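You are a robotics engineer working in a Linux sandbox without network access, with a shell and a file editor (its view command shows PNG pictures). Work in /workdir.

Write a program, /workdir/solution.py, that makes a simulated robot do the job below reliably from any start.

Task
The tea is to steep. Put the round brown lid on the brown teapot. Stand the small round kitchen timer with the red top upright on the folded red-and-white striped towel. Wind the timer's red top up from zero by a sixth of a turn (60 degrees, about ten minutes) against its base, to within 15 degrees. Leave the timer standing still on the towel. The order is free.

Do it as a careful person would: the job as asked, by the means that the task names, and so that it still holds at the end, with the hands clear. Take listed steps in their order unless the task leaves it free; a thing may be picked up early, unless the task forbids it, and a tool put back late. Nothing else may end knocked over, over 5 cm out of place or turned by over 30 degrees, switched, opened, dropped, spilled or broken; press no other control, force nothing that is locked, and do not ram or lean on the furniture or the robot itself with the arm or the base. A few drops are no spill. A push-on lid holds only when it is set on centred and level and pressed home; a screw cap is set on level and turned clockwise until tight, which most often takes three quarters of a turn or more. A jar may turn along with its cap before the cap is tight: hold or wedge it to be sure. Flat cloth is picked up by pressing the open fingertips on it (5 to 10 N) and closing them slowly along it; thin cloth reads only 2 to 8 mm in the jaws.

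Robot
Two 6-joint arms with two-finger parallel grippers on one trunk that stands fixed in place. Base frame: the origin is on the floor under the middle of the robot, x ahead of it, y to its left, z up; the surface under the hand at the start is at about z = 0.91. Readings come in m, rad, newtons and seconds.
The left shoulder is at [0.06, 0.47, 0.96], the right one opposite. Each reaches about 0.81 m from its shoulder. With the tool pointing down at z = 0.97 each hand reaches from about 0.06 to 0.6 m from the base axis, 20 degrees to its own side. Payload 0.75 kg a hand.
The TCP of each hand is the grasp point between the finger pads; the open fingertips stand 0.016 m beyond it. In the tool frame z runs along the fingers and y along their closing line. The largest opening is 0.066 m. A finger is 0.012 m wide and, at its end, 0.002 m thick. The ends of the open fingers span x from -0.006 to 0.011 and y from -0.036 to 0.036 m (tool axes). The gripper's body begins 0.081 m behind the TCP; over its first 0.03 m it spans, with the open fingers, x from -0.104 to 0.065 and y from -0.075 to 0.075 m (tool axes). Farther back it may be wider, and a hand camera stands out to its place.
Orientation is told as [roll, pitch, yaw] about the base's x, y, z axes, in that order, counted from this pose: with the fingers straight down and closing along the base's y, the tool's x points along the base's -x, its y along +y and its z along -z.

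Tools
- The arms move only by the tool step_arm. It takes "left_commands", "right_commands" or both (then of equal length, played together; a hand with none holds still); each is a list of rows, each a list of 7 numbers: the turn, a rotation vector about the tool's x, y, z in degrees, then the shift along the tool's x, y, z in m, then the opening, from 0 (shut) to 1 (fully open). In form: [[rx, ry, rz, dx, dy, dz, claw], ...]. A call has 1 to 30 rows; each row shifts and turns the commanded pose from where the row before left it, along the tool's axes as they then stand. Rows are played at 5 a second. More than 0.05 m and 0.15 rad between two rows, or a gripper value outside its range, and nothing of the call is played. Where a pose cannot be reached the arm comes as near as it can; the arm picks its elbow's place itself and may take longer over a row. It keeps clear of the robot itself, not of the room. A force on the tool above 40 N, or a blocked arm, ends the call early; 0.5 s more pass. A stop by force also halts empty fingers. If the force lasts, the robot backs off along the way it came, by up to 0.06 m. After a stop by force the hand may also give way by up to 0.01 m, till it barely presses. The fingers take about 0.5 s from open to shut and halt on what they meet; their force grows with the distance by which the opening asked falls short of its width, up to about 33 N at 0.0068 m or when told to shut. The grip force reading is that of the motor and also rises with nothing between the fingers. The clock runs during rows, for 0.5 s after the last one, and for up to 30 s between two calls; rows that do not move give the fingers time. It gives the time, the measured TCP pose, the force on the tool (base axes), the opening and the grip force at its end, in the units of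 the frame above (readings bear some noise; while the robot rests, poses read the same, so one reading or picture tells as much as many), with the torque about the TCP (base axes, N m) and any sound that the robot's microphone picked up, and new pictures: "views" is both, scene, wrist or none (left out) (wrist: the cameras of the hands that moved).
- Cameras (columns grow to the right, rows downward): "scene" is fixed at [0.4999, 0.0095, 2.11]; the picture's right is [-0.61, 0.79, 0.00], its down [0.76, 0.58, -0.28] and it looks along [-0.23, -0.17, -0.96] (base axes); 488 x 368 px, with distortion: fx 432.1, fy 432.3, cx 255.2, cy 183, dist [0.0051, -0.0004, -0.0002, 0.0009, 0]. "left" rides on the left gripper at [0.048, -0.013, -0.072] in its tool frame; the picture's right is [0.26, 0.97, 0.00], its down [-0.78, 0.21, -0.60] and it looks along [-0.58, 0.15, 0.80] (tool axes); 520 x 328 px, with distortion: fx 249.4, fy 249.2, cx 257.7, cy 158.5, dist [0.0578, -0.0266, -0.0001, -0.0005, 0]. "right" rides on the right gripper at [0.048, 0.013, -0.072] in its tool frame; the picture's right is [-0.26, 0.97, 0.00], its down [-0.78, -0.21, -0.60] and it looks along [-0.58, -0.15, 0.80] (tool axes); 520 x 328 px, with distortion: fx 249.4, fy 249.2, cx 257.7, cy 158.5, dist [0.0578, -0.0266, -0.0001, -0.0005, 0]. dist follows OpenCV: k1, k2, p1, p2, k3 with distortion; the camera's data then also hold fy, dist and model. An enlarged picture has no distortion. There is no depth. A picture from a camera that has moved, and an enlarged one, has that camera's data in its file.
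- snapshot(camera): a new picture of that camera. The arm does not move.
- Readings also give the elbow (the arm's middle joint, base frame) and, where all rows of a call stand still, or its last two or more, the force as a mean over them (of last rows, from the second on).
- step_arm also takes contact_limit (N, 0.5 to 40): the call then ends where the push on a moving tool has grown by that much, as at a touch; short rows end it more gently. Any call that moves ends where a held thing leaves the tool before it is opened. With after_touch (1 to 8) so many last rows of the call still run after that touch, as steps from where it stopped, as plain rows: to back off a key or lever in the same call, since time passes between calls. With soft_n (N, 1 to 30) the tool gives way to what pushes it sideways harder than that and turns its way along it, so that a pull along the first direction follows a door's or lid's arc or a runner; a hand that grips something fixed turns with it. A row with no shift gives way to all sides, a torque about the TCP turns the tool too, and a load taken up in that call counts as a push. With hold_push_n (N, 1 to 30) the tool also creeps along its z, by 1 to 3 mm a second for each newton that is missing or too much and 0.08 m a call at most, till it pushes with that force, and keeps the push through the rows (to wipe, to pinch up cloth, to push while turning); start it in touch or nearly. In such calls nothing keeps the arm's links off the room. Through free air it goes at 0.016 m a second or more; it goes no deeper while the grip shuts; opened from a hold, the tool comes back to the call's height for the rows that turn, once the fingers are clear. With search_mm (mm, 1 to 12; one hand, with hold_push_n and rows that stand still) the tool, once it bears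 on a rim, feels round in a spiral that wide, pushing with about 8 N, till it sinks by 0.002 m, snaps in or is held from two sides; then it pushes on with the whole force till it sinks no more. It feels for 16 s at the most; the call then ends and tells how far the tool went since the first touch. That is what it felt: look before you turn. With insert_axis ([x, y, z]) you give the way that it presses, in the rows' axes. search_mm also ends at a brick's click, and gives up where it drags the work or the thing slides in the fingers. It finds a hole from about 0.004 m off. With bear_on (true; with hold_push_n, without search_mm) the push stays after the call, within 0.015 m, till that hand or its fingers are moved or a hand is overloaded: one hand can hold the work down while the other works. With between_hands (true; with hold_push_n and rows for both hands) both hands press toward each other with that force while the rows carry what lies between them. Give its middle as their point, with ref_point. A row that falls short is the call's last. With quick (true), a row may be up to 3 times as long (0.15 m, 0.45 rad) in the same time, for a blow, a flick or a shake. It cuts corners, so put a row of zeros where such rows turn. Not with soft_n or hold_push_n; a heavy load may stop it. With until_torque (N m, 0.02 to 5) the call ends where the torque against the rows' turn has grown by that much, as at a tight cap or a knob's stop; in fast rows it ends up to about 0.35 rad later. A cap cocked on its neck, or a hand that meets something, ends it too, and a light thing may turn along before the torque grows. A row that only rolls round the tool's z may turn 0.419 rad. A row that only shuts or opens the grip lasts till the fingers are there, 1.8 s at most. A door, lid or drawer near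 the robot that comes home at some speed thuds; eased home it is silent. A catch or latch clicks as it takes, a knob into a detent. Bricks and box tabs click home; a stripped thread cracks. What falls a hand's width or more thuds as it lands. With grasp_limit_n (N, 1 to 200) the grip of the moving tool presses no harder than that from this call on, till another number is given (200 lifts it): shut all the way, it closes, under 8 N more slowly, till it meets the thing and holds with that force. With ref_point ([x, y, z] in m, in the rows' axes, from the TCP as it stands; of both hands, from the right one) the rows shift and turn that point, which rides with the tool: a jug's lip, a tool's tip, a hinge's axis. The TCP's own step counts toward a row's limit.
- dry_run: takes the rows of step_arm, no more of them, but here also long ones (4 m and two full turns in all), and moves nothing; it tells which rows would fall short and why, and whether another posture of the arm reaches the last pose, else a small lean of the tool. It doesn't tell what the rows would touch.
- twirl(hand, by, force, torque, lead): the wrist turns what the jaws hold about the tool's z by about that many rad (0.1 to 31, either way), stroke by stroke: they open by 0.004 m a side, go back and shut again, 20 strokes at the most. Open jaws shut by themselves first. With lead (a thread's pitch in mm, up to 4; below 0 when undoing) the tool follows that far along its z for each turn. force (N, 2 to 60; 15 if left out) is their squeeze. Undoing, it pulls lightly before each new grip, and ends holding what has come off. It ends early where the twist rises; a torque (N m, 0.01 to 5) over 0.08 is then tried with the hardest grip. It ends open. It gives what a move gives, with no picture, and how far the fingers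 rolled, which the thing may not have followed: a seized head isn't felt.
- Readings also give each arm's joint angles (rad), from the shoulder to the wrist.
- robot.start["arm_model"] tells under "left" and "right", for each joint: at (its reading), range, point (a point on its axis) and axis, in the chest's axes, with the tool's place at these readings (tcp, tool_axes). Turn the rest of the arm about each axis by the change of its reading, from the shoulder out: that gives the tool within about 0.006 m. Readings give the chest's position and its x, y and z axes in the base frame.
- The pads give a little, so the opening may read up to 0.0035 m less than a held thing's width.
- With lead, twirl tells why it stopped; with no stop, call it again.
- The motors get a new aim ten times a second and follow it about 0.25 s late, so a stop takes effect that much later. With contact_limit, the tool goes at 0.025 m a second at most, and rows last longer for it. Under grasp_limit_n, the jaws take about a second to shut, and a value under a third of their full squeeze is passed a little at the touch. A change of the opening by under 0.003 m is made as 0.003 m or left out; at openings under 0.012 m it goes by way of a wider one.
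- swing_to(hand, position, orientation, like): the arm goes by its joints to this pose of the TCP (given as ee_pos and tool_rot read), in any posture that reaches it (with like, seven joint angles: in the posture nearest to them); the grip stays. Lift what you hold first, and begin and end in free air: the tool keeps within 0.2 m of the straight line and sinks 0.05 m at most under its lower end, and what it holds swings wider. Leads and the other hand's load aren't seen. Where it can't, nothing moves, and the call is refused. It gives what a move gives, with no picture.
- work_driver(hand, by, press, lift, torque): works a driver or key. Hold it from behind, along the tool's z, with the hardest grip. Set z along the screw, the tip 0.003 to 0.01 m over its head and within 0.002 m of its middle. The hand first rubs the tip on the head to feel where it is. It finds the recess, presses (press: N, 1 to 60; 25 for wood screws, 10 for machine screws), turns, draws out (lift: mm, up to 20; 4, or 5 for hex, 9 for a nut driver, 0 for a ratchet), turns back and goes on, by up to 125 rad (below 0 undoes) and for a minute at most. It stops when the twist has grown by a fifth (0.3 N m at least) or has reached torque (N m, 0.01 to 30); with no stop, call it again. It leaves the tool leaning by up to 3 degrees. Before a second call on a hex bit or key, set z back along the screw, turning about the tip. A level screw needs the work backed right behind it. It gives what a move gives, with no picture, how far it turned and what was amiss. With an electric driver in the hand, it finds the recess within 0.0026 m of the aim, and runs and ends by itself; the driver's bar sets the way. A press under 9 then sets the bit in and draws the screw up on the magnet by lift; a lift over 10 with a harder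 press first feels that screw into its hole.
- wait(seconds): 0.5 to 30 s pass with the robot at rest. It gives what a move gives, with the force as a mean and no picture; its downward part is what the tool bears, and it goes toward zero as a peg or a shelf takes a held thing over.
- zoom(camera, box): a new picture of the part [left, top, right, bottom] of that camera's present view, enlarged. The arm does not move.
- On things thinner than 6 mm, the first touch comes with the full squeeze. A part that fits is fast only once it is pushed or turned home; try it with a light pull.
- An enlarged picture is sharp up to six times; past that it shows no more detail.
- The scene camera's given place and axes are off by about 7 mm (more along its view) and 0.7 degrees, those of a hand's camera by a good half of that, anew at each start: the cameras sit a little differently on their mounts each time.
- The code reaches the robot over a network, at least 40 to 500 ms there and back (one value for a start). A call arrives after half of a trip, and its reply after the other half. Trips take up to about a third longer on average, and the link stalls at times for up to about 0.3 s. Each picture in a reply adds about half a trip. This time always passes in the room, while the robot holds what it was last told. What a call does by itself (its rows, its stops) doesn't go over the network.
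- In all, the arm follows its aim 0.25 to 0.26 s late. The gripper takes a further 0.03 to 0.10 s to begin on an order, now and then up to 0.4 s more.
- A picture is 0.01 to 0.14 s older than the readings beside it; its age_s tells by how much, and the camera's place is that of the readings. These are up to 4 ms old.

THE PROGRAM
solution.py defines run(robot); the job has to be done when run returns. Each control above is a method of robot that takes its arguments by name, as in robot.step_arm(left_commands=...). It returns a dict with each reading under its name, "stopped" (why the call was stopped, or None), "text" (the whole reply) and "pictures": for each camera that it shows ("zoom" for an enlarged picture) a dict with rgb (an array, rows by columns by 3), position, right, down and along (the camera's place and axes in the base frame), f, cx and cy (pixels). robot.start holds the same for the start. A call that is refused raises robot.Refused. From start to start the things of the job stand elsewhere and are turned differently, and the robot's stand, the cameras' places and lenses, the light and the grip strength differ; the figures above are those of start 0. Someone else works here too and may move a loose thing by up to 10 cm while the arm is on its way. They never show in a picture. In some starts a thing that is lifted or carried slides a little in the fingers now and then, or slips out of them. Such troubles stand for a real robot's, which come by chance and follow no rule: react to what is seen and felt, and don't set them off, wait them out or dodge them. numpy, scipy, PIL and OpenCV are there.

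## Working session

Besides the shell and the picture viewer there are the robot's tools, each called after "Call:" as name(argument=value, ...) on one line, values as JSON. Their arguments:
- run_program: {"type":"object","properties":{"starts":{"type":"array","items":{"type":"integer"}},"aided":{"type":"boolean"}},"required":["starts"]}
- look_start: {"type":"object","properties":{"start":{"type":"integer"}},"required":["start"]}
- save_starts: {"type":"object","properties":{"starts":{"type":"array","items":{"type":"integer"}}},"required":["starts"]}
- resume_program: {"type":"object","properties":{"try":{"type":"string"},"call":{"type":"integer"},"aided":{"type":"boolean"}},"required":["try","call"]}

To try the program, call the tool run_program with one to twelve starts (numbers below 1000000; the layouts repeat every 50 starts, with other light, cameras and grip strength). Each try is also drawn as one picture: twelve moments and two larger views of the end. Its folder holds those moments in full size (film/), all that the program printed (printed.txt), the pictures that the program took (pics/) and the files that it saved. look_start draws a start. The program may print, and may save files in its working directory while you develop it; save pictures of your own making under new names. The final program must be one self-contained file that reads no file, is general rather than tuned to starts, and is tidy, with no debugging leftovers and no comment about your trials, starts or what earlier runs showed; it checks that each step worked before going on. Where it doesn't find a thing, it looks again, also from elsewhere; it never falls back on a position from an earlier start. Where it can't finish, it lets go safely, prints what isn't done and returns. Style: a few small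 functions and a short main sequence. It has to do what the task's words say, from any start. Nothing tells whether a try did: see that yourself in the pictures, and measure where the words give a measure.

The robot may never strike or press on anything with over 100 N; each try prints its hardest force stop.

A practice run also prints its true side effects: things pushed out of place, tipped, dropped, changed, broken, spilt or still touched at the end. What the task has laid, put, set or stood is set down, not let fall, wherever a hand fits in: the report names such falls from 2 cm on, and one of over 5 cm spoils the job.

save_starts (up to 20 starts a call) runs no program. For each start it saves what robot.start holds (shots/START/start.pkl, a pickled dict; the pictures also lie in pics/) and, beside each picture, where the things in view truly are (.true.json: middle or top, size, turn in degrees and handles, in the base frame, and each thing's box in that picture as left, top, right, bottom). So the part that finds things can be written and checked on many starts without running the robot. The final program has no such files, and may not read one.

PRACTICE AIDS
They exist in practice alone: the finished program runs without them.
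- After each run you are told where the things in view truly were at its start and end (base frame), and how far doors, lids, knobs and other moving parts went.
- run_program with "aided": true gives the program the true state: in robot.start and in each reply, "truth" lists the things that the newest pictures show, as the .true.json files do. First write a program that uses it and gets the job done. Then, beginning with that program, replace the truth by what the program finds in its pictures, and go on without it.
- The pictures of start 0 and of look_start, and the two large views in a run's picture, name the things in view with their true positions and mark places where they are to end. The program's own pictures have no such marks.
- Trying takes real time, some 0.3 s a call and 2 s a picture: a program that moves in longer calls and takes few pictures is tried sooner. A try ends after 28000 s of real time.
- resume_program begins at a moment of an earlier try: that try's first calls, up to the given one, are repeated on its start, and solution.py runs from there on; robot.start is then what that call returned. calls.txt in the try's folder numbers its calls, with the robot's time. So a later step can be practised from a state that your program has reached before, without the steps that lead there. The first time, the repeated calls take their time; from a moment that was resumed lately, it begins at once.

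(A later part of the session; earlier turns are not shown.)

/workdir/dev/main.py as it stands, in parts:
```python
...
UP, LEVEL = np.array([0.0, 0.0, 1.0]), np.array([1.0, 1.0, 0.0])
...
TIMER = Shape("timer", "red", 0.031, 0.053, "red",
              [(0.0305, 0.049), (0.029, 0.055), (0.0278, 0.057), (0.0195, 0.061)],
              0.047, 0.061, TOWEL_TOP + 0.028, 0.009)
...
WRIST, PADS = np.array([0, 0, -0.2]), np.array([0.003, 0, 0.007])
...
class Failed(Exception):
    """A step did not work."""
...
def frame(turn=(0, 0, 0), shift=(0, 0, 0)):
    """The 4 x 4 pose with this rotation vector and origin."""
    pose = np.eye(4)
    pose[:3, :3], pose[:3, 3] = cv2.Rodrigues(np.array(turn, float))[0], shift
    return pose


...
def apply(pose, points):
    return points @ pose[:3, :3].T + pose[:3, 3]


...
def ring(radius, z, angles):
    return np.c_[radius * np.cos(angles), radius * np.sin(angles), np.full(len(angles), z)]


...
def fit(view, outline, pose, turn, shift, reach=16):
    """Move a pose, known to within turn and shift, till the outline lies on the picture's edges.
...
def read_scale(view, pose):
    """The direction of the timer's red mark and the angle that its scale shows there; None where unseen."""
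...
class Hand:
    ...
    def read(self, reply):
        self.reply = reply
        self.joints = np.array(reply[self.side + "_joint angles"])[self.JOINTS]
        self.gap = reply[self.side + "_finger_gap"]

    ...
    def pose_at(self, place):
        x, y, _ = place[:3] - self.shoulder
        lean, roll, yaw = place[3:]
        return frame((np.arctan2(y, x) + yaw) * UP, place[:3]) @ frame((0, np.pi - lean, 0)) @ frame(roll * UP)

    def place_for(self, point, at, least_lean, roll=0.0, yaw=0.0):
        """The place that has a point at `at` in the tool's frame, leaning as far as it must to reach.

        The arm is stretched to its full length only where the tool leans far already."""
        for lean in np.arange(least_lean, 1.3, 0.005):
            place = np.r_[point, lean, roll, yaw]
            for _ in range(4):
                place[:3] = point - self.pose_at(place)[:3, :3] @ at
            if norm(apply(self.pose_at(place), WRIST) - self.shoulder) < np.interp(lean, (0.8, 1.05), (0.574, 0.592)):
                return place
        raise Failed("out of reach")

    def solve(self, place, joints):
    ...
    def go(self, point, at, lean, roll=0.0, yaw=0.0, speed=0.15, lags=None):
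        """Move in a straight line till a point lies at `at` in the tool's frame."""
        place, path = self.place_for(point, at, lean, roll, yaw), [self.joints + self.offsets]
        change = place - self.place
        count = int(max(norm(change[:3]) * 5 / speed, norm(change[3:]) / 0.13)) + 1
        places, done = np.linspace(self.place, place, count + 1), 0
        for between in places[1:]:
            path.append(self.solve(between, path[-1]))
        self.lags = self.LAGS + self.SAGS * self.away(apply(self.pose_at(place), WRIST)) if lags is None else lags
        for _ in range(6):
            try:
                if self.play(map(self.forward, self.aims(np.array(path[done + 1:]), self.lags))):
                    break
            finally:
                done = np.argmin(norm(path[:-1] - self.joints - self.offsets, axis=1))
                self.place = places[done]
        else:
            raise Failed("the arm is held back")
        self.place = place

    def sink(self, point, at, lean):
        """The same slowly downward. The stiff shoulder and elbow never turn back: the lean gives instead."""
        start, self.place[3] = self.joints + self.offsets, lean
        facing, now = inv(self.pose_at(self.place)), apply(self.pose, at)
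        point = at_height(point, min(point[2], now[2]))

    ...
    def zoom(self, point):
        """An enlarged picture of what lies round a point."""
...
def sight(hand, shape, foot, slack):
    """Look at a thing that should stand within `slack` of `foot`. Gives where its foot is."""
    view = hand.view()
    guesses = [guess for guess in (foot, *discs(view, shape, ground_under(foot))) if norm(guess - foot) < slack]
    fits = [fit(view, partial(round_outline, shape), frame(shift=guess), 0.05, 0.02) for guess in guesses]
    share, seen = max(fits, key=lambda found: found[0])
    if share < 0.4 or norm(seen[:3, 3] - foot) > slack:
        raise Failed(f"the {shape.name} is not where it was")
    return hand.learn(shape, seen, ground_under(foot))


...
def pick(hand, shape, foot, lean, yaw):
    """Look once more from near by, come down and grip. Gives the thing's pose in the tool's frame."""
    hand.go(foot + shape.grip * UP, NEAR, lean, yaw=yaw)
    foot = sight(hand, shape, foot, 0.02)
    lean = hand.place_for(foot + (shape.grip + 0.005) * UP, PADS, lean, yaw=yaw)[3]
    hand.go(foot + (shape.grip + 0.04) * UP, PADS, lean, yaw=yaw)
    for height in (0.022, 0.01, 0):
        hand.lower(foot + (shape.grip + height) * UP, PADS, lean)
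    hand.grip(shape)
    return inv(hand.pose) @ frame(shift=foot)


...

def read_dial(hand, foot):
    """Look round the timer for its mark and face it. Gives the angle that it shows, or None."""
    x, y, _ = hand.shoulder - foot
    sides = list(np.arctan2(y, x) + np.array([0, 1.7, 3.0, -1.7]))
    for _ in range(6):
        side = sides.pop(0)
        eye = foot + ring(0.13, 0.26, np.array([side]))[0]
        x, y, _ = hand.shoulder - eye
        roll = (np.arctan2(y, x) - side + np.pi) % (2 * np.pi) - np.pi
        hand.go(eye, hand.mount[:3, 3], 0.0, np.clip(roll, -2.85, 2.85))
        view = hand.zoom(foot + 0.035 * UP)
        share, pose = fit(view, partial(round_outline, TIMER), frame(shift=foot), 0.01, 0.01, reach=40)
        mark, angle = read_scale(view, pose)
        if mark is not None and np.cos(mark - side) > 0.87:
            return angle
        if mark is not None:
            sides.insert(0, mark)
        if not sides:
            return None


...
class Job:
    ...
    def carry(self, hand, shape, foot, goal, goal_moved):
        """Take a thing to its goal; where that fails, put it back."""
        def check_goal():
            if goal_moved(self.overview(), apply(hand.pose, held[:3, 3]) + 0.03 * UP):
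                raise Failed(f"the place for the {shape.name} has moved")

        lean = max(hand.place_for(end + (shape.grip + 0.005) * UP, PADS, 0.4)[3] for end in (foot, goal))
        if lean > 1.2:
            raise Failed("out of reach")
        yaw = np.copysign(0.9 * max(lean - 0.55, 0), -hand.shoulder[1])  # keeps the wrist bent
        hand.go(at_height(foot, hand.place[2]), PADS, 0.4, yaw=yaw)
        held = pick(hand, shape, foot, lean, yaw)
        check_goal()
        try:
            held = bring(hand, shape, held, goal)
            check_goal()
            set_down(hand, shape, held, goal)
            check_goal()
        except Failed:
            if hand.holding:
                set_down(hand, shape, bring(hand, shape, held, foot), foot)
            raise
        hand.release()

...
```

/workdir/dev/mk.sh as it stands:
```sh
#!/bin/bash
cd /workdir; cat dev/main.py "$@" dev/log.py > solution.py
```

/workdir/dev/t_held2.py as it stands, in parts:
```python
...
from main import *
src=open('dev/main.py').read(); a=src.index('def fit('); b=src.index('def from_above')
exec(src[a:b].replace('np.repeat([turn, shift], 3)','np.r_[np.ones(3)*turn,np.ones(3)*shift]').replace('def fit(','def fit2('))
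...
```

```bash
cd /workdir && cp dev/main.py dev/old/main_v4.py && python3 - <<'E'
s=open('dev/main.py').read()
def rep(a,b):
    global s
    assert s.count(a)==1,(s.count(a),a)
    s=s.replace(a,b)
rep('''    def place_for(self, point, at, least_lean, roll=0.0, yaw=0.0):
        """The place that has a point at `at` in the tool's frame, leaning as far as it must to reach.

        The arm is stretched to its full length only where the tool leans far already."""
        for lean in np.arange(least_lean, 1.3, 0.005):
            place = np.r_[point, lean, roll, yaw]
            for _ in range(4):
                place[:3] = point - self.pose_at(place)[:3, :3] @ at
            if norm(apply(self.pose_at(place), WRIST) - self.shoulder) < np.interp(lean, (0.8, 1.05), (0.574, 0.592)):
                return place
        raise Failed("out of reach")
''','''    def place_for(self, point, at, lean, roll, yaw):
        """The place that has a point at `at` in the tool's frame."""
        place = np.r_[point, lean, roll, yaw]
        for _ in range(4):
            place[:3] = point - self.pose_at(place)[:3, :3] @ at
        return place

    def lean_for(self, point, at, least, roll=0.0, yaw=0.0):
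        """How far the tool must lean for that place to be within reach; infinite where it never is.

        The arm is stretched to its full length only where the tool leans far already."""
        for lean in np.arange(least, 1.3, 0.005):
            wrist = apply(self.pose_at(self.place_for(point, at, lean, roll, yaw)), WRIST)
            if norm(wrist - self.shoulder) < np.interp(lean, (0.8, 1.05), (0.574, 0.592)):
                return lean
        return np.inf
''')
rep('''        place, path = self.place_for(point, at, lean, roll, yaw), [self.joints + self.offsets]
''','''        lean = self.lean_for(point, at, lean, roll, yaw) if lean < np.inf else lean
        if lean == np.inf:
            raise Failed("out of reach")
        place, path = self.place_for(point, at, lean, roll, yaw), [self.joints + self.offsets]
''')
s=s.replace('''        lean = self.lean_for(point, at, lean, roll, yaw) if lean < np.inf else lean
''','''        lean = self.lean_for(point, at, lean, roll, yaw)
''')
rep('''        for lean in np.arange(least, 1.3, 0.005):
''','''        for lean in np.arange(min(least, 1.3), 1.3, 0.005):
''')
rep('''    lean = hand.place_for(foot + (shape.grip + 0.005) * UP, PADS, lean, yaw=yaw)[3]
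''','''    lean = hand.lean_for(foot + (shape.grip + 0.005) * UP, PADS, lean, yaw=yaw)
''')
rep('''        lean = max(hand.place_for(end + (shape.grip + 0.005) * UP, PADS, 0.4)[3] for end in (foot, goal))
''','''        lean = max(hand.lean_for(end + (shape.grip + 0.005) * UP, PADS, 0.4) for end in (foot, goal))
''')
rep('''    fits = [fit(view, partial(round_outline, shape), frame(shift=guess), 0.05, 0.02) for guess in guesses]
''','''    fits = [fit(view, partial(round_outline, shape), frame(shift=guess), 0.05, 0.02, reach)
            for guess, reach in product(guesses, (16, 6))]
''')
rep('''    for _ in range(6):
        side = sides.pop(0)
        eye = foot + ring(0.13, 0.26, np.array([side]))[0]
        x, y, _ = hand.shoulder - eye
        roll = (np.arctan2(y, x) - side + np.pi) % (2 * np.pi) - np.pi
        hand.go(eye, hand.mount[:3, 3], 0.0, np.clip(roll, -2.85, 2.85))
        view = hand.zoom(foot + 0.035 * UP)
        share, pose = fit(view, partial(round_outline, TIMER), frame(shift=foot), 0.01, 0.01, reach=40)
        mark, angle = read_scale(view, pose)
        if mark is not None and np.cos(mark - side) > 0.87:
            return angle
        if mark is not None:
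            sides.insert(0, mark)
        if not sides:
            return None
''','''    for _ in range(6):
        side = sides.pop(0)
        mark, angle = look_at_dial(hand, foot, side)
        if mark is not None and np.cos(mark - side) > 0.87:
            return angle
        if mark is not None:
            sides.insert(0, mark)
        if not sides:
            return None
''')
rep('''def read_dial(hand, foot):
''','''def look_at_dial(hand, foot, side):
    """Read the timer's scale from this side, if the camera can get there."""
    eye = foot + ring(0.13, 0.26, np.array([side]))[0]
    x, y, _ = hand.shoulder - eye
    roll = np.clip((np.arctan2(y, x) - side + np.pi) % (2 * np.pi) - np.pi, -2.85, 2.85)
    if hand.lean_for(eye, hand.mount[:3, 3], 0.0, roll) > 0.6:
        return None, None
    hand.go(eye, hand.mount[:3, 3], 0.0, roll)
    view = hand.zoom(foot + 0.035 * UP)
    share, pose = fit(view, partial(round_outline, TIMER), frame(shift=foot), 0.01, 0.01, reach=40)
    return read_scale(view, pose) if share > 0.4 else (None, None)


def read_dial(hand, foot):
''')
open('dev/main.py','w').write(s)
E
grep -h " scale " runs/020*/out.txt runs/017*/out.txt runs/021*/out.txt| sed 's/np.float64//g' | cut -c1-140 | awk '{print}' | head -120
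```

```text
 72 116.4 scale [None, None] share 0.85 kitchen timer:[0.347, 0.256, 0.927] yaw164.0 tilt0 dial:127.5
 75 122.2 scale [None, None] share 0.8375 kitchen timer:[0.347, 0.256, 0.927] yaw164.0 tilt0 dial:126.9
 78 126.9 scale [None, None] share 0.9125 kitchen timer:[0.347, 0.256, 0.927] yaw164.0 tilt0 dial:126.4
 82 138.1 scale [(74.2), (65.2)] share 0.925 kitchen timer:[0.347, 0.256, 0.927] yaw164.0 tilt0 dial:125.3
 54  76.2 scale [None, None] share 0.9125 kitchen timer:[0.407, 0.181, 0.927] yaw79.0 tilt0 dial:67.0
 57  81.5 scale [None, None] share 0.8 kitchen timer:[0.407, 0.181, 0.927] yaw79.0 tilt0 dial:66.4
 60  85.4 scale [(-8.7), (66.0)] share 0.9 kitchen timer:[0.407, 0.181, 0.927] yaw79.0 tilt0 dial:66.1
 64  97.3 scale [(-9.9), (64.0)] share 0.8625 kitchen timer:[0.407, 0.181, 0.927] yaw79.0 tilt0 dial:64.9
 78  95.9 scale [None, None] share 0.875 kitchen timer:[0.39, 0.34, 0.927] yaw-37.0 tilt0 dial:64.8
 81 100.7 scale [(-126.5), (63.5)] share 0.8125 kitchen timer:[0.39, 0.34, 0.927] yaw-37.0 tilt0 dial:64.3
 53  67.8 scale [None, None] share 0.8625 kitchen timer:[0.302, 0.285, 0.927] yaw114.0 tilt0 dial:67.2
 56  72.8 scale [None, None] share 0.8125 kitchen timer:[0.302, 0.285, 0.927] yaw114.0 tilt0 dial:66.7
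 59  76.7 scale [None, None] share 0.9125 kitchen timer:[0.302, 0.285, 0.927] yaw114.0 tilt0 dial:66.3
 63  86.9 scale [(25.3), (64.5)] share 0.9 kitchen timer:[0.302, 0.285, 0.927] yaw114.0 tilt0 dial:65.3
187 239.1 scale [None, None] share 0.85 kitchen timer:[0.307, 0.285, 0.927] yaw82.0 tilt0 dial:38.9
190 244.1 scale [None, None] share 0.8125 kitchen timer:[0.307, 0.285, 0.927] yaw82.0 tilt0 dial:38.4
193 248.1 scale [(-6.1), None] share 0.925 kitchen timer:[0.307, 0.285, 0.927] yaw82.0 tilt0 dial:38.0
197 259.2 scale [(-7.1), (36.0)] share 0.9125 kitchen timer:[0.307, 0.285, 0.927] yaw82.0 tilt0 dial:36.9
211 279.3 scale [None, None] share 0.8875 kitchen timer:[0.309, 0.284, 0.927] yaw78.0 tilt0 dial:63.2
214 284.5 scale [None, None] share 0.85 kitchen timer:[0.309, 0.284, 0.927] yaw78.0 tilt0 dial:62.7
217 288.5 scale [(-9.3), (62.0)] share 0.9125 kitchen timer:[0.309, 0.284, 0.927] yaw78.0 tilt0 dial:62.3
221 299.7 scale [(-10.4), (61.0)] share 0.9 kitchen timer:[0.309, 0.284, 0.927] yaw78.0 tilt0 dial:61.2
291 387.8 scale [None, None] share 0.875 kitchen timer:[0.312, 0.289, 0.927] yaw75.0 tilt0 dial:47.9
294 392.9 scale [None, None] share 0.825 kitchen timer:[0.312, 0.289, 0.927] yaw75.0 tilt0 dial:47.4
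297 396.9 scale [(-12.5), (46.2)] share 0.9 kitchen timer:[0.312, 0.289, 0.927] yaw75.0 tilt0 dial:47.0
301 408.2 scale [(-13.1), (45.2)] share 0.875 kitchen timer:[0.312, 0.289, 0.927] yaw75.0 tilt0 dial:45.9
315 427.5 scale [None, None] share 0.8625 kitchen timer:[0.313, 0.288, 0.927] yaw75.0 tilt0 dial:65.8
318 432.5 scale [None, None] share 0.825 kitchen timer:[0.313, 0.288, 0.927] yaw75.0 tilt0 dial:65.3
321 436.5 scale [(-12.4), (64.5)] share 0.8875 kitchen timer:[0.313, 0.288, 0.927] yaw75.0 tilt0 dial:64.9
325 447.6 scale [(-13.2), (63.0)] share 0.875 kitchen timer:[0.313, 0.288, 0.927] yaw75.0 tilt0 dial:63.8
411 553.9 scale [None, None] share 0.875 kitchen timer:[0.316, 0.289, 0.927] yaw56.0 tilt0 dial:37.7
414 558.9 scale [None, None] share 0.8625 kitchen timer:[0.316, 0.289, 0.927] yaw56.0 tilt0 dial:37.2
417 562.9 scale [(-32.1), (35.7)] share 0.8875 kitchen timer:[0.316, 0.289, 0.927] yaw56.0 tilt0 dial:36.8
432 583.6 scale [None, None] share 0.9 kitchen timer:[0.318, 0.287, 0.927] yaw52.0 tilt0 dial:61.9
435 588.6 scale [None, None] share 0.8375 kitchen timer:[0.318, 0.287, 0.927] yaw52.0 tilt0 dial:61.4
438 592.6 scale [(-36.0), (61.0)] share 0.9125 kitchen timer:[0.318, 0.287, 0.927] yaw52.0 tilt0 dial:61.0
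522 696.7 scale [None, None] share 0.8625 kitchen timer:[0.318, 0.288, 0.927] yaw42.0 tilt0 dial:48.3
525 701.7 scale [None, None] share 0.825 kitchen timer:[0.318, 0.288, 0.927] yaw42.0 tilt0 dial:47.8
528 705.8 scale [(-46.9), (47.2)] share 0.875 kitchen timer:[0.318, 0.288, 0.927] yaw42.0 tilt0 dial:47.4
544 726.8 scale [None, None] share 0.8625 kitchen timer:[0.32, 0.288, 0.927] yaw41.0 tilt0 dial:64.9
547 732.0 scale [None, None] share 0.7875 kitchen timer:[0.32, 0.288, 0.927] yaw41.0 tilt0 dial:64.4
550 735.9 scale [(-47.0), (64.0)] share 0.9 kitchen timer:[0.32, 0.288, 0.927] yaw41.0 tilt0 dial:64.0
 54  69.0 scale [None, None] share 0.9 kitchen timer:[0.311, 0.299, 0.927] yaw12.0 tilt0 dial:65.4
 57  74.0 scale [(-77.8), (64.7)] share 0.825 kitchen timer:[0.311, 0.299, 0.927] yaw12.0 tilt0 dial:64.9
 60  76.7 scale [(-78.9), (63.8)] share 0.875 kitchen timer:[0.311, 0.299, 0.927] yaw12.0 tilt0 dial:64.6
 56  69.1 scale [(111.9), None] share 0.8375 kitchen timer:[0.406, 0.319, 0.927] yaw-158.0 tilt0 dial:66.8
 59  72.7 scale [(112.7), (66.2)] share 0.8875 kitchen timer:[0.406, 0.319, 0.927] yaw-158.0 tilt0 dial:66.4
 54  80.5 scale [(210.0), None] share 0.725 kitchen timer:[0.356, 0.307, 0.927] yaw-61.0 tilt0 dial:63.9
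 57  84.9 scale [(-151.5), (62.5)] share 0.65 kitchen timer:[0.356, 0.307, 0.927] yaw-61.0 tilt0 dial:63.5
 57  77.2 scale [None, None] share 0.7 kitchen timer:[0.293, 0.302, 0.927] yaw-29.0 tilt0 dial:65.0
 60  82.7 scale [(-118.8), (64.2)] share 0.7375 kitchen timer:[0.293, 0.302, 0.927] yaw-29.0 tilt0 dial:64.5
 64  97.9 scale [None, None] share 0.9125 kitchen timer:[0.331, 0.255, 0.927] yaw-5.0 tilt0 dial:70.9
 67 103.5 scale [(-94.9), (69.5)] share 0.8375 kitchen timer:[0.331, 0.255, 0.927] yaw-5.0 tilt0 dial:70.3
114 164.8 scale [None, None] share 0.875 kitchen timer:[0.285, 0.208, 0.927] yaw-64.0 tilt0 dial:65.5
117 170.1 scale [(-153.2), (64.5)] share 0.7875 kitchen timer:[0.285, 0.208, 0.927] yaw-64.0 tilt0 dial:65.0
 62  77.5 scale [None, None] share 0.9375 kitchen timer:[0.433, 0.343, 0.927] yaw10.0 tilt0 dial:66.8
 65  82.2 scale [(-79.4), (66.0)] share 0.75 kitchen timer:[0.433, 0.343, 0.927] yaw10.0 tilt0 dial:66.3
 63  96.9 scale [(201.3), (63.2)] share 0.875 kitchen timer:[0.393, 0.31, 0.927] yaw-70.0 tilt0 dial:64.5
 66 101.2 scale [(-158.9), (63.5)] share 0.75 kitchen timer:[0.393, 0.31, 0.927] yaw-70.0 tilt0 dial:64.1
 53  86.1 scale [None, None] share 0.875 kitchen timer:[0.345, 0.257, 0.927] yaw169.0 tilt0 dial:67.3
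 56  91.9 scale [None, None] share 0.8125 kitchen timer:[0.345, 0.257, 0.927] yaw169.0 tilt0 dial:66.8
 59  96.6 scale [None, None] share 0.9 kitchen timer:[0.345, 0.257, 0.927] yaw169.0 tilt0 dial:66.3
 63 107.8 scale [(78.6), (64.5)] share 0.925 kitchen timer:[0.345, 0.257, 0.927] yaw169.0 tilt0 dial:65.2
 66 111.1 scale [(79.0), (64.5)] share 0.8875 kitchen timer:[0.345, 0.257, 0.927] yaw169.0 tilt0 dial:64.8
148 241.2 scale [None, None] share 0.8875 kitchen timer:[0.349, 0.255, 0.927] yaw161.0 tilt0 dial:49.4
151 247.1 scale [None, None] share 0.825 kitchen timer:[0.349, 0.255, 0.927] yaw161.0 tilt0 dial:48.8
154 251.9 scale [None, None] share 0.925 kitchen timer:[0.349, 0.255, 0.927] yaw161.0 tilt0 dial:48.3
158 263.2 scale [(71.1), (46.2)] share 0.9 kitchen timer:[0.349, 0.255, 0.927] yaw161.0 tilt0 dial:47.2
172 286.2 scale [None, None] share 0.9 kitchen timer:[0.351, 0.252, 0.927] yaw158.0 tilt0 dial:63.4
175 292.1 scale [None, None] share 0.825 kitchen timer:[0.351, 0.252, 0.927] yaw158.0 tilt0 dial:62.8
178 296.9 scale [None, None] share 0.9 kitchen timer:[0.351, 0.252, 0.927] yaw158.0 tilt0 dial:62.3
182 308.2 scale [(67.8), (60.2)] share 0.9125 kitchen timer:[0.351, 0.252, 0.927] yaw158.0 tilt0 dial:61.2
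261 434.3 scale [None, None] share 0.8375 kitchen timer:[0.358, 0.252, 0.927] yaw159.0 tilt0 dial:54.7
264 440.0 scale [None, None] share 0.825 kitchen timer:[0.358, 0.252, 0.927] yaw159.0 tilt0 dial:54.1
267 444.7 scale [None, None] share 0.9125 kitchen timer:[0.358, 0.252, 0.927] yaw159.0 tilt0 dial:53.7
271 455.9 scale [(69.4), (52.0)] share 0.9 kitchen timer:[0.358, 0.252, 0.927] yaw159.0 tilt0 dial:52.5
285 479.3 scale [None, None] share 0.8625 kitchen timer:[0.36, 0.253, 0.927] yaw158.0 tilt0 dial:65.1
288 485.2 scale [None, None] share 0.85 kitchen timer:[0.36, 0.253, 0.927] yaw158.0 tilt0 dial:64.5
291 489.9 scale [None, None] share 0.875 kitchen timer:[0.36, 0.253, 0.927] yaw158.0 tilt0 dial:64.1
295 501.2 scale [(68.3), (62.5)] share 0.9 kitchen timer:[0.36, 0.253, 0.927] yaw158.0 tilt0 dial:62.9
381 636.7 scale [None, None] share 0.875 kitchen timer:[0.366, 0.25, 0.927] yaw149.0 tilt0 dial:44.8
384 642.5 scale [None, None] share 0.8 kitchen timer:[0.366, 0.25, 0.927] yaw149.0 tilt0 dial:44.2
387 647.3 scale [None, None] share 0.8625 kitchen timer:[0.366, 0.25, 0.927] yaw149.0 tilt0 dial:43.8
391 658.5 scale [(59.2), (41.5)] share 0.9125 kitchen timer:[0.366, 0.25, 0.927] yaw149.0 tilt0 dial:42.6
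406 682.3 scale [None, None] share 0.8875 kitchen timer:[0.367, 0.249, 0.927] yaw150.0 tilt0 dial:67.5
409 688.0 scale [None, None] share 0.825 kitchen timer:[0.367, 0.249, 0.927] yaw150.0 tilt0 dial:66.9
412 692.8 scale [None, None] share 0.9625 kitchen timer:[0.367, 0.249, 0.927] yaw150.0 tilt0 dial:66.4
416 703.9 scale [(60.0), (65.0)] share 0.875 kitchen timer:[0.367, 0.249, 0.927] yaw150.0 tilt0 dial:65.3
497 830.4 scale [None, None] share 0.8875 kitchen timer:[0.372, 0.247, 0.927] yaw146.0 tilt0 dial:52.2
500 836.4 scale [None, None] share 0.8625 kitchen timer:[0.372, 0.247, 0.927] yaw146.0 tilt0 dial:51.6
503 841.1 scale [None, None] share 0.925 kitchen timer:[0.372, 0.247, 0.927] yaw146.0 tilt0 dial:51.1
507 852.2 scale [(56.2), (49.2)] share 0.9125 kitchen timer:[0.372, 0.247, 0.927] yaw146.0 tilt0 dial:50.0
521 875.0 scale [None, None] share 0.9 kitchen timer:[0.374, 0.247, 0.927] yaw145.0 tilt0 dial:64.6
524 880.8 scale [None, None] share 0.85 kitchen timer:[0.374, 0.247, 0.927] yaw145.0 tilt0 dial:64.1
527 885.5 scale [None, None] share 0.9 kitchen timer:[0.374, 0.247, 0.927] yaw145.0 tilt0 dial:63.6
531 896.8 scale [(55.2), (62.0)] share 0.875 kitchen timer:[0.374, 0.247, 0.927] yaw145.0 tilt0 dial:62.5
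613 1028.0 scale [None, None] share 0.875 kitchen timer:[0.377, 0.246, 0.927] yaw132.0 tilt0 dial:41.8
616 1033.9 scale [None, None] share 0.825 kitchen timer:[0.377, 0.246, 0.927] yaw132.0 tilt0 dial:41.3
619 1038.7 scale [None, None] share 0.875 kitchen timer:[0.377, 0.246, 0.927] yaw132.0 tilt0 dial:40.8
623 1050.1 scale [(42.2), (39.2)] share 0.9 kitchen timer:[0.377, 0.246, 0.927] yaw132.0 tilt0 dial:39.6
638 1074.6 scale [None, None] share 0.8875 kitchen timer:[0.378, 0.244, 0.927] yaw132.0 tilt0 dial:66.0
641 1080.5 scale [None, None] share 0.85 kitchen timer:[0.378, 0.244, 0.927] yaw132.0 tilt0 dial:65.4
644 1085.3 scale [None, None] share 0.9125 kitchen timer:[0.378, 0.244, 0.927] yaw132.0 tilt0 dial:64.9
648 1096.8 scale [(41.6), (63.0)] share 0.9 kitchen timer:[0.378, 0.244, 0.927] yaw132.0 tilt0 dial:63.8
 83 127.8 scale [None, None] share 0.85 kitchen timer:[0.323, 0.299, 0.927] yaw119.0 tilt0 dial:66.7
 86 133.4 scale [None, None] share 0.825 kitchen timer:[0.323, 0.299, 0.927] yaw119.0 tilt0 dial:66.1
 89 138.1 scale [None, None] share 0.9375 kitchen timer:[0.323, 0.299, 0.927] yaw119.0 tilt0 dial:65.7
 93 149.0 scale [(29.1), (63.5)] share 0.925 kitchen timer:[0.323, 0.299, 0.927] yaw119.0 tilt0 dial:64.6
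 61  79.5 scale [None, None] share 0.85 kitchen timer:[0.369, 0.346, 0.927] yaw121.0 tilt0 dial:62.0
 64  84.4 scale [None, None] share 0.8 kitchen timer:[0.369, 0.346, 0.927] yaw121.0 tilt0 dial:61.5
 67  88.3 scale [None, None] share 0.9125 kitchen timer:[0.369, 0.346, 0.927] yaw121.0 tilt0 dial:61.1
 71  98.5 scale [(30.8), (58.8)] share 0.9125 kitchen timer:[0.369, 0.346, 0.927] yaw121.0 tilt0 dial:60.1
 74 101.0 scale [(31.6), (59.3)] share 0.9125 kitchen timer:[0.369, 0.346, 0.927] yaw121.0 tilt0 dial:59.8
 82 131.4 scale [(124.4), (66.0)] share 0.8375 kitchen timer:[0.353, 0.325, 0.927] yaw-145.0 tilt0 dial:66.4
 55  77.7 scale [None, None] share 0.8875 kitchen timer:[0.382, 0.216, 0.927] yaw24.0 tilt0 dial:66.3
 58  83.1 scale [(-65.6), None] share 0.875 kitchen timer:[0.382, 0.216, 0.927] yaw24.0 tilt0 dial:65.8
 61  86.8 scale [(-65.3), (65.2)] share 0.8625 kitchen timer:[0.382, 0.216, 0.927] yaw24.0 tilt0 dial:65.4
 53  74.1 scale [(92.0), None] share 0.9 kitchen timer:[0.404, 0.249, 0.927] yaw-176.0 tilt0 dial:67.3
 56  78.1 scale [(92.5), (66.2)] share 0.9125 kitchen timer:[0.404, 0.249, 0.927] yaw-176.0 tilt0 dial:66.9
 60  80.7 scale [(195.1), (65.2)] share 0.85 kitchen timer:[0.414, 0.341, 0.927] yaw-74.0 tilt0 dial:66.4
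```

```bash
cd /workdir && dev/mk.sh && python3 -c "import ast;ast.parse(open('solution.py').read())" && python3 -m pyflakes dev/main.py 2>/dev/null; awk 'length>120{print FILENAME": "FNR": "length}' dev/main.py
```

```text
dev/main.py: 238: 121
```

Call:
run_program(starts=[11,20,7,31,32,33,34,35,37,38,39,22], aided=true)

```text
start 11: the program ran to its end; ended at 168 s after 101 calls; force stops 0; side effects: none; picture: runs/022_start11/film.png
truly, at the start (base frame, m): teapot lid middle [0.422, -0.356, 0.93], turned 66.0 degrees; teapot middle [0.634, -0.131, 0.969], turned 83.0 degrees; kitchen timer middle [0.344, 0.258, 0.927], turned 168.0 degrees; folded tea towel middle [0.329, -0.034, 0.918], turned 145.0 degrees; dial middle [0.344, 0.258, 0.958], turned to 0.0 degrees (shut 0.0, open 355.0); measuring jug middle [0.575, 0.285, 0.982], turned -130.0 degrees
truly, at the end (base frame, m): teapot lid middle [0.633, -0.128, 1.039], turned 66.0 degrees; teapot middle [0.634, -0.131, 0.969], turned 83.0 degrees; kitchen timer middle [0.324, -0.032, 0.944], turned 143.0 degrees; folded tea towel middle [0.329, -0.035, 0.918], turned 145.0 degrees; dial middle [0.324, -0.032, 0.974], turned to 59.4 degrees (shut 0.0, open 355.0); measuring jug middle [0.575, 0.285, 0.982], turned -130.0 degrees
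truly, parts that move: dial turns from 0 (shut) to 355 (open) degrees: 0 at the start, 0 to 67.9 on the way, 59.4 at the end; spray bottle trigger turns from 0 (shut) to 20 (open) degrees: -0 at the start, -0 to -0 on the way, -0 at the end; kettle switch turns from 0 (shut) to 14 (open) degrees: 0 at the start, 0 to 0 on the way, 0 at the end; kettle lid turns from 0 (shut) to 82 (open) degrees: -0 at the start, -0 to -0 on the way, -0 at the end

start 20: the program ran to its end; ended at 132 s after 97 calls; force stops 0; side effects: none; picture: runs/022_start20/film.png
truly, at the start (base frame, m): teapot lid middle [0.358, -0.272, 0.93], turned -2.0 degrees; teapot middle [0.643, -0.189, 0.969], turned -96.0 degrees; kitchen timer middle [0.302, 0.285, 0.927], turned 112.0 degrees; folded tea towel middle [0.423, -0.007, 0.918], turned -142.0 degrees; dial middle [0.302, 0.285, 0.958], turned to 0.0 degrees (shut 0.0, open 355.0); measuring jug middle [0.575, 0.285, 0.982], turned -130.0 degrees; cereal bowl middle [0.69, 0.11, 0.944], turned -90.0 degrees
truly, at the end (base frame, m): teapot lid middle [0.644, -0.194, 1.039], turned -18.0 degrees; teapot middle [0.643, -0.189, 0.969], turned -96.0 degrees; kitchen timer middle [0.421, -0.008, 0.944], turned 94.0 degrees; folded tea towel middle [0.423, -0.007, 0.918], turned -142.0 degrees; dial middle [0.421, -0.008, 0.974], turned to 58.6 degrees (shut 0.0, open 355.0); measuring jug middle [0.575, 0.285, 0.982], turned -130.0 degrees
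truly, parts that move: dial turns from 0 (shut) to 355 (open) degrees: 0 at the start, 0 to 65.9 on the way, 58.6 at the end; kitchen scale tare button slides from 0 (shut) to 2 (open) mm: -0 at the start, -0 to -0 on the way, -0 at the end; kettle switch turns from 0 (shut) to 14 (open) degrees: 0 at the start, 0 to 0 on the way, 0 at the end

start 7: the program ran to its end; ended at 187 s after 117 calls; force stops 0; side effects: none; picture: runs/022_start7/film.png
truly, at the start (base frame, m): teapot lid middle [0.492, -0.267, 0.93], turned 84.0 degrees; teapot middle [0.67, -0.294, 0.969], turned 90.0 degrees; kitchen timer middle [0.408, 0.094, 0.927], turned -11.0 degrees; folded tea towel middle [0.468, -0.093, 0.918], turned -81.0 degrees; dial middle [0.408, 0.094, 0.958], turned to 0.0 degrees (shut 0.0, open 355.0); mug middle [0.45, 0.481, 0.965], turned -90.0 degrees; kitchen scale tare button middle [0.579, 0.65, 0.929], slid to -0.0 (shut 0.0, open 0.002)
truly, at the end (base frame, m): teapot lid middle [0.67, -0.288, 1.039], turned 52.0 degrees; teapot middle [0.67, -0.294, 0.969], turned 90.0 degrees; kitchen timer middle [0.459, -0.099, 0.944], turned -32.0 degrees; folded tea towel middle [0.468, -0.093, 0.918], turned -81.0 degrees; dial middle [0.459, -0.099, 0.974], turned to 58.8 degrees (shut 0.0, open 355.0)
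truly, parts that move: dial turns from 0 (shut) to 355 (open) degrees: 0 at the start, 0 to 66.9 on the way, 58.8 at the end; kitchen scale tare button slides from 0 (shut) to 2 (open) mm: -0 at the start, -0 to -0 on the way, -0 at the end; wide unit top drawer slides from 0 (shut) to 420 (open) mm: 0 at the start, 0 to 0 on the way, 0 at the end; kettle switch turns from 0 (shut) to 14 (open) degrees: 0 at the start, 0 to 0 on the way, 0 at the end; kettle lid turns from 0 (shut) to 82 (open) degrees: -0 at the start, -0 to -0 on the way, -0 at the end

start 31: the program ran to its end; ended at 126 s after 94 calls; force stops 0; side effects: none; picture: runs/022_start31/film.png
truly, at the start (base frame, m): teapot lid middle [0.326, -0.105, 0.93], turned 149.0 degrees; teapot middle [0.534, -0.125, 0.969], turned -9.0 degrees; kitchen timer middle [0.373, 0.416, 0.927], turned -134.0 degrees; folded tea towel middle [0.497, 0.15, 0.918], turned 87.0 degrees; dial middle [0.373, 0.416, 0.958], turned to 0.0 degrees (shut 0.0, open 355.0); measuring jug middle [0.575, 0.385, 0.982], turned -130.0 degrees; mug middle [0.4, 0.681, 0.965], turned -90.0 degrees; mug middle [0.551, -0.501, 0.772], turned 29.0 degrees
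truly, at the end (base frame, m): teapot lid middle [0.537, -0.126, 1.039], turned 130.0 degrees; teapot middle [0.534, -0.125, 0.969], turned -8.0 degrees; kitchen timer middle [0.493, 0.154, 0.944], turned -164.0 degrees; folded tea towel middle [0.497, 0.15, 0.918], turned 87.0 degrees; dial middle [0.493, 0.154, 0.974], turned to 59.2 degrees (shut 0.0, open 355.0); mug middle [0.4, 0.681, 0.965], turned -90.0 degrees; measuring jug middle [0.575, 0.385, 0.982], turned -130.0 degrees
truly, parts that move: dial turns from 0 (shut) to 355 (open) degrees: 0 at the start, 0 to 64.8 on the way, 59.2 at the end; kettle switch turns from 0 (shut) to 14 (open) degrees: 0 at the start, 0 to 0 on the way, 0 at the end; spray bottle trigger turns from 0 (shut) to 20 (open) degrees: -0 at the start, -0 to -0 on the way, -0 at the end; kettle lid turns from 0 (shut) to 82 (open) degrees: -0 at the start, -0 to -0 on the way, -0 at the end

start 32: the program ran to its end; ended at 134 s after 96 calls; force stops 0; side effects: none; picture: runs/022_start32/film.png
truly, at the start (base frame, m): teapot lid middle [0.509, -0.201, 0.93], turned 120.0 degrees; teapot middle [0.67, -0.144, 0.969], turned 90.0 degrees; kitchen timer middle [0.345, 0.171, 0.927], turned -156.0 degrees; folded tea towel middle [0.51, 0.06, 0.918], turned -90.0 degrees; dial middle [0.345, 0.171, 0.958], turned to 0.0 degrees (shut 0.0, open 355.0)
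truly, at the end (base frame, m): teapot lid middle [0.669, -0.14, 1.039], turned 96.0 degrees; teapot middle [0.67, -0.144, 0.969], turned 90.0 degrees; kitchen timer middle [0.506, 0.066, 0.944], turned -150.0 degrees; folded tea towel middle [0.51, 0.06, 0.918], turned -90.0 degrees; dial middle [0.506, 0.066, 0.974], turned to 64.1 degrees (shut 0.0, open 355.0); measuring jug middle [0.625, 0.335, 0.982], turned -130.0 degrees
truly, parts that move: dial turns from 0 (shut) to 355 (open) degrees: 0 at the start, 0 to 70.3 on the way, 64.1 at the end; wide unit top drawer slides from 0 (shut) to 420 (open) mm: 0 at the start, 0 to 0 on the way, 0 at the end; kettle switch turns from 0 (shut) to 14 (open) degrees: 0 at the start, 0 to 0 on the way, 0 at the end

start 33: the program ran to its end; ended at 169 s after 118 calls; force stops 0; side effects: none; picture: runs/022_start33/film.png
truly, at the start (base frame, m): teapot lid middle [0.478, -0.123, 0.93], turned 150.0 degrees; teapot middle [0.648, -0.137, 0.969], turned -95.0 degrees; kitchen timer middle [0.443, 0.267, 0.927], turned -64.0 degrees; folded tea towel middle [0.401, 0.073, 0.918], turned 80.0 degrees; dial middle [0.443, 0.267, 0.958], turned to 0.0 degrees (shut 0.0, open 355.0); measuring jug middle [0.625, 0.335, 0.982], turned -130.0 degrees
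truly, at the end (base frame, m): teapot lid middle [0.649, -0.141, 1.039], turned 139.0 degrees; teapot middle [0.648, -0.137, 0.969], turned -95.0 degrees; kitchen timer middle [0.398, 0.077, 0.944], turned -88.0 degrees; folded tea towel middle [0.401, 0.073, 0.918], turned 80.0 degrees; dial middle [0.398, 0.077, 0.974], turned to 60.5 degrees (shut 0.0, open 355.0); mug middle [0.45, 0.631, 0.965], turned -90.0 degrees; measuring jug middle [0.625, 0.335, 0.982], turned -130.0 degrees
truly, parts that move: dial turns from 0 (shut) to 355 (open) degrees: 0 at the start, 0 to 64.8 on the way, 60.5 at the end; spray bottle trigger turns from 0 (shut) to 20 (open) degrees: -0 at the start, -0 to -0 on the way, -0 at the end; kettle switch turns from 0 (shut) to 14 (open) degrees: 0 at the start, 0 to 0 on the way, 0 at the end

start 34: the program ran to its end; ended at 161 s after 102 calls; force stops 0; side effects: none; picture: runs/022_start34/film.png
truly, at the start (base frame, m): teapot lid middle [0.358, -0.213, 0.93], turned 153.0 degrees; teapot middle [0.569, -0.121, 0.969], turned -180.0 degrees; kitchen timer middle [0.281, 0.2, 0.927], turned 4.0 degrees; folded tea towel middle [0.47, 0.087, 0.918], turned -107.0 degrees; dial middle [0.281, 0.2, 0.958], turned to 0.0 degrees (shut 0.0, open 355.0); measuring jug middle [0.575, 0.335, 0.982], turned -130.0 degrees
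truly, at the end (base frame, m): teapot lid middle [0.565, -0.122, 1.039], turned 139.0 degrees; teapot middle [0.568, -0.121, 0.969], turned -179.0 degrees; kitchen timer middle [0.473, 0.093, 0.944], turned 11.0 degrees; folded tea towel middle [0.47, 0.087, 0.918], turned -107.0 degrees; dial middle [0.473, 0.093, 0.974], turned to 60.2 degrees (shut 0.0, open 355.0); mug middle [0.4, 0.631, 0.965], turned -90.0 degrees; measuring jug middle [0.575, 0.335, 0.982], turned -130.0 degrees
truly, parts that move: dial turns from 0 (shut) to 355 (open) degrees: 0 at the start, 0 to 67 on the way, 60.2 at the end; wide unit top drawer slides from 0 (shut) to 420 (open) mm: 0 at the start, 0 to 0 on the way, 0 at the end; spray bottle trigger turns from 0 (shut) to 20 (open) degrees: -0 at the start, -0 to -0 on the way, -0 at the end; kettle switch turns from 0 (shut) to 14 (open) degrees: 0 at the start, 0 to 0 on the way, 0 at the end

start 35: the program ran to its end; ended at 125 s after 91 calls; force stops 0; side effects: none; picture: runs/022_start35/film.png
truly, at the start (base frame, m): teapot lid middle [0.439, -0.279, 0.93], turned -147.0 degrees; teapot middle [0.65, -0.17, 0.969], turned -95.0 degrees; kitchen timer middle [0.462, 0.266, 0.927], turned -151.0 degrees; folded tea towel middle [0.423, 0.017, 0.918], turned 144.0 degrees; dial middle [0.462, 0.266, 0.958], turned to 0.0 degrees (shut 0.0, open 355.0)
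truly, at the end (base frame, m): teapot lid middle [0.649, -0.172, 1.039], turned -159.0 degrees; teapot middle [0.65, -0.17, 0.969], turned -95.0 degrees; kitchen timer middle [0.419, 0.021, 0.944], turned -175.0 degrees; folded tea towel middle [0.423, 0.017, 0.918], turned 144.0 degrees; dial middle [0.419, 0.021, 0.974], turned to 61.8 degrees (shut 0.0, open 355.0); mug middle [0.45, 0.631, 0.965], turned -90.0 degrees; measuring jug middle [0.625, 0.335, 0.982], turned -130.0 degrees
truly, parts that move: dial turns from 0 (shut) to 355 (open) degrees: 0 at the start, 0 to 67.5 on the way, 61.8 at the end; wide unit top drawer slides from 0 (shut) to 420 (open) mm: 0 at the start, 0 to 0 on the way, 0 at the end; kettle switch turns from 0 (shut) to 14 (open) degrees: 0 at the start, 0 to 0 on the way, 0 at the end; kettle lid turns from 0 (shut) to 82 (open) degrees: -0 at the start, -0 to -0 on the way, -0 at the end

start 37: the program ran to its end; ended at 168 s after 125 calls; force stops 0; side effects: none; picture: runs/022_start37/film.png
truly, at the start (base frame, m): teapot lid middle [0.466, -0.275, 0.93], turned 59.0 degrees; teapot middle [0.674, -0.15, 0.969], turned -176.0 degrees; kitchen timer middle [0.42, 0.252, 0.927], turned 118.0 degrees; folded tea towel middle [0.518, 0.053, 0.918], turned 108.0 degrees; dial middle [0.42, 0.252, 0.958], turned to 0.0 degrees (shut 0.0, open 355.0)
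truly, at the end (base frame, m): teapot lid middle [0.67, -0.152, 1.039], turned 36.0 degrees; teapot middle [0.674, -0.15, 0.969], turned -176.0 degrees; kitchen timer middle [0.504, 0.079, 0.944], turned 97.0 degrees; folded tea towel middle [0.518, 0.053, 0.918], turned 108.0 degrees; dial middle [0.504, 0.079, 0.974], turned to 58.3 degrees (shut 0.0, open 355.0)
truly, parts that move: dial turns from 0 (shut) to 355 (open) degrees: 0 at the start, 0 to 66.5 on the way, 58.3 at the end; wide unit top drawer slides from 0 (shut) to 420 (open) mm: 0 at the start, 0 to 0 on the way, 0 at the end; kettle switch turns from 0 (shut) to 14 (open) degrees: 0 at the start, 0 to 0 on the way, 0 at the end

start 38: the program ran to its end; ended at 128 s after 92 calls; force stops 0; side effects: none; picture: runs/022_start38/film.png
truly, at the start (base frame, m): teapot lid middle [0.428, -0.214, 0.93], turned -140.0 degrees; teapot middle [0.67, -0.144, 0.969], turned 90.0 degrees; kitchen timer middle [0.324, 0.347, 0.927], turned 74.0 degrees; folded tea towel middle [0.437, 0.019, 0.918], turned -146.0 degrees; dial middle [0.324, 0.347, 0.958], turned to 0.0 degrees (shut 0.0, open 355.0); measuring jug middle [0.625, 0.335, 0.982], turned -130.0 degrees
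truly, at the end (base frame, m): teapot lid middle [0.67, -0.141, 1.039], turned -165.0 degrees; teapot middle [0.67, -0.144, 0.969], turned 90.0 degrees; kitchen timer middle [0.43, 0.022, 0.944], turned 45.0 degrees; folded tea towel middle [0.437, 0.019, 0.918], turned -146.0 degrees; dial middle [0.43, 0.022, 0.974], turned to 58.8 degrees (shut 0.0, open 355.0); measuring jug middle [0.625, 0.335, 0.982], turned -130.0 degrees
truly, parts that move: dial turns from 0 (shut) to 355 (open) degrees: 0 at the start, 0 to 65.7 on the way, 58.8 at the end; wide unit top drawer slides from 0 (shut) to 420 (open) mm: 0 at the start, 0 to 0 on the way, 0 at the end; kettle switch turns from 0 (shut) to 14 (open) degrees: 0 at the start, 0 to 0 on the way, 0 at the end

start 39: the program ran to its end; ended at 147 s after 97 calls; force stops 0; side effects: none; picture: runs/022_start39/film.png
truly, at the start (base frame, m): teapot lid middle [0.372, -0.139, 0.93], turned -23.0 degrees; teapot middle [0.67, -0.144, 0.969], turned 90.0 degrees; kitchen timer middle [0.41, 0.362, 0.927], turned 135.0 degrees; folded tea towel middle [0.39, 0.105, 0.918], turned 67.0 degrees; dial middle [0.41, 0.362, 0.958], turned to 0.0 degrees (shut 0.0, open 355.0); measuring jug middle [0.625, 0.335, 0.982], turned -130.0 degrees
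truly, at the end (base frame, m): teapot lid middle [0.669, -0.14, 1.039], turned -58.0 degrees; teapot middle [0.67, -0.144, 0.969], turned 90.0 degrees; kitchen timer middle [0.391, 0.11, 0.944], turned 108.0 degrees; folded tea towel middle [0.39, 0.105, 0.918], turned 68.0 degrees; dial middle [0.391, 0.11, 0.974], turned to 64.6 degrees (shut 0.0, open 355.0); mug middle [0.45, 0.631, 0.965], turned -90.0 degrees; measuring jug middle [0.625, 0.335, 0.982], turned -130.0 degrees
truly, parts that move: dial turns from 0 (shut) to 355 (open) degrees: 0 at the start, 0 to 69.7 on the way, 64.6 at the end; wide unit top drawer slides from 0 (shut) to 420 (open) mm: 0 at the start, 0 to 0 on the way, 0 at the end; kettle switch turns from 0 (shut) to 14 (open) degrees: 0 at the start, 0 to 0 on the way, 0 at the end; kettle lid turns from 0 (shut) to 82 (open) degrees: -0 at the start, -0 to -0 on the way, -0 at the end

start 22: the program ran to its end; ended at 122 s after 87 calls; force stops 0; side effects: none; picture: runs/022_start22/film.png
truly, at the start (base frame, m): teapot lid middle [0.424, -0.157, 0.93], turned -9.0 degrees; teapot middle [0.667, -0.056, 0.969], turned -92.0 degrees; kitchen timer middle [0.455, 0.171, 0.927], turned -132.0 degrees; folded tea towel middle [0.462, 0.006, 0.918], turned 95.0 degrees; dial middle [0.455, 0.171, 0.958], turned to 0.0 degrees (shut 0.0, open 355.0)
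truly, at the end (base frame, m): teapot lid middle [0.665, -0.058, 1.039], turned -41.0 degrees; teapot middle [0.667, -0.056, 0.969], turned -92.0 degrees; kitchen timer middle [0.458, 0.017, 0.944], turned -141.0 degrees; folded tea towel middle [0.462, 0.006, 0.918], turned 95.0 degrees; dial middle [0.458, 0.017, 0.974], turned to 61.5 degrees (shut 0.0, open 355.0); mug middle [0.45, 0.631, 0.965], turned -90.0 degrees; measuring jug middle [0.625, 0.335, 0.982], turned -130.0 degrees
truly, parts that move: dial turns from 0 (shut) to 355 (open) degrees: 0 at the start, 0 to 65.7 on the way, 61.5 at the end; wide unit top drawer slides from 0 (shut) to 420 (open) mm: 0 at the start, 0 to 0 on the way, 0 at the end; spray bottle trigger turns from 0 (shut) to 20 (open) degrees: -0 at the start, -0 to -0 on the way, -0 at the end; kettle switch turns from 0 (shut) to 14 (open) degrees: 0 at the start, 0 to 0 on the way, 0 at the end
```

```bash
cd /workdir; for d in runs/022*; do echo "== $d"; grep -E "FAILED|STOPPED|TEXT|has_moved True|covered False" $d/out.txt | cut -c1-200; done; cat dev/slip.py
```

```text
== runs/022_start11
== runs/022_start20
== runs/022_start22
== runs/022_start31
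== runs/022_start32
  7  10.9 FAILED the lid is not where it was
== runs/022_start33
 22  33.1 STOPPED step_arm stopped in row 5 (right hand): the held thing left the tool; the commanded pose is now the measured one
 22  33.1 FAILED stopped in row 5 (right hand): the held thing left the tool; the commanded pose is now the measured one
== runs/022_start34
  7  12.2 FAILED the lid is not where it was
== runs/022_start35
== runs/022_start37
  7  10.5 FAILED the lid is not where it was
 90 125.9 STOPPED step_arm stopped in row 7 (left hand): the held thing left the tool; the commanded pose is now the measured one
 90 125.9 FAILED stopped in row 7 (left hand): the held thing left the tool; the commanded pose is now the measured one
== runs/022_start38
== runs/022_start39
== runs/022_start7
 21  33.6 STOPPED step_arm stopped in row 8 (right hand): the held thing left the tool; the commanded pose is now the measured one
 21  33.6 FAILED stopped in row 8 (right hand): the held thing left the tool; the commanded pose is now the measured one
import pickle,sys,glob,numpy as np
for d in sorted(glob.glob('runs/01[2345]*')):
    try: log,ex=pickle.load(open(d+'/log.pkl','rb'))
    except Exception as e: print(d,e); continue
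    for i,(n,k,r) in enumerate(log):
        if n!='step_arm': continue
        side='left' if 'left_commands' in k else 'right'
        rows=k[side+'_commands']
        if rows[-1][6]==0 and i>0:
            # first shut call
            pk=[ (nn,kk) for nn,kk,_ in log[:i] if nn=='step_arm' and side+'_commands' in kk]
            if pk and pk[-1][1][side+'_commands'][-1][6]>0:
                s=f"{d[5:]} {i} {side} gap {r[side+'_finger_gap']} force {r[side+'_finger_force']} z {r[side+'_ee_pos'][2]}"
                for j in range(i+1,min(i+5,len(log))):
                    nn,kk,rr=log[j]
                    if nn=='step_arm' and side+'_commands' in kk and kk[side+'_commands'][-1][6]==0:
                        s+=f" | n{len(kk[side+'_commands'])} g{rr[side+'_finger_gap']} f{rr[side+'_finger_force']} z{rr[side+'_ee_pos'][2]:.3f} {'SLIP'+rr['stopped'][14:17] if rr['stopped'] else ''}"
                print(s)
```

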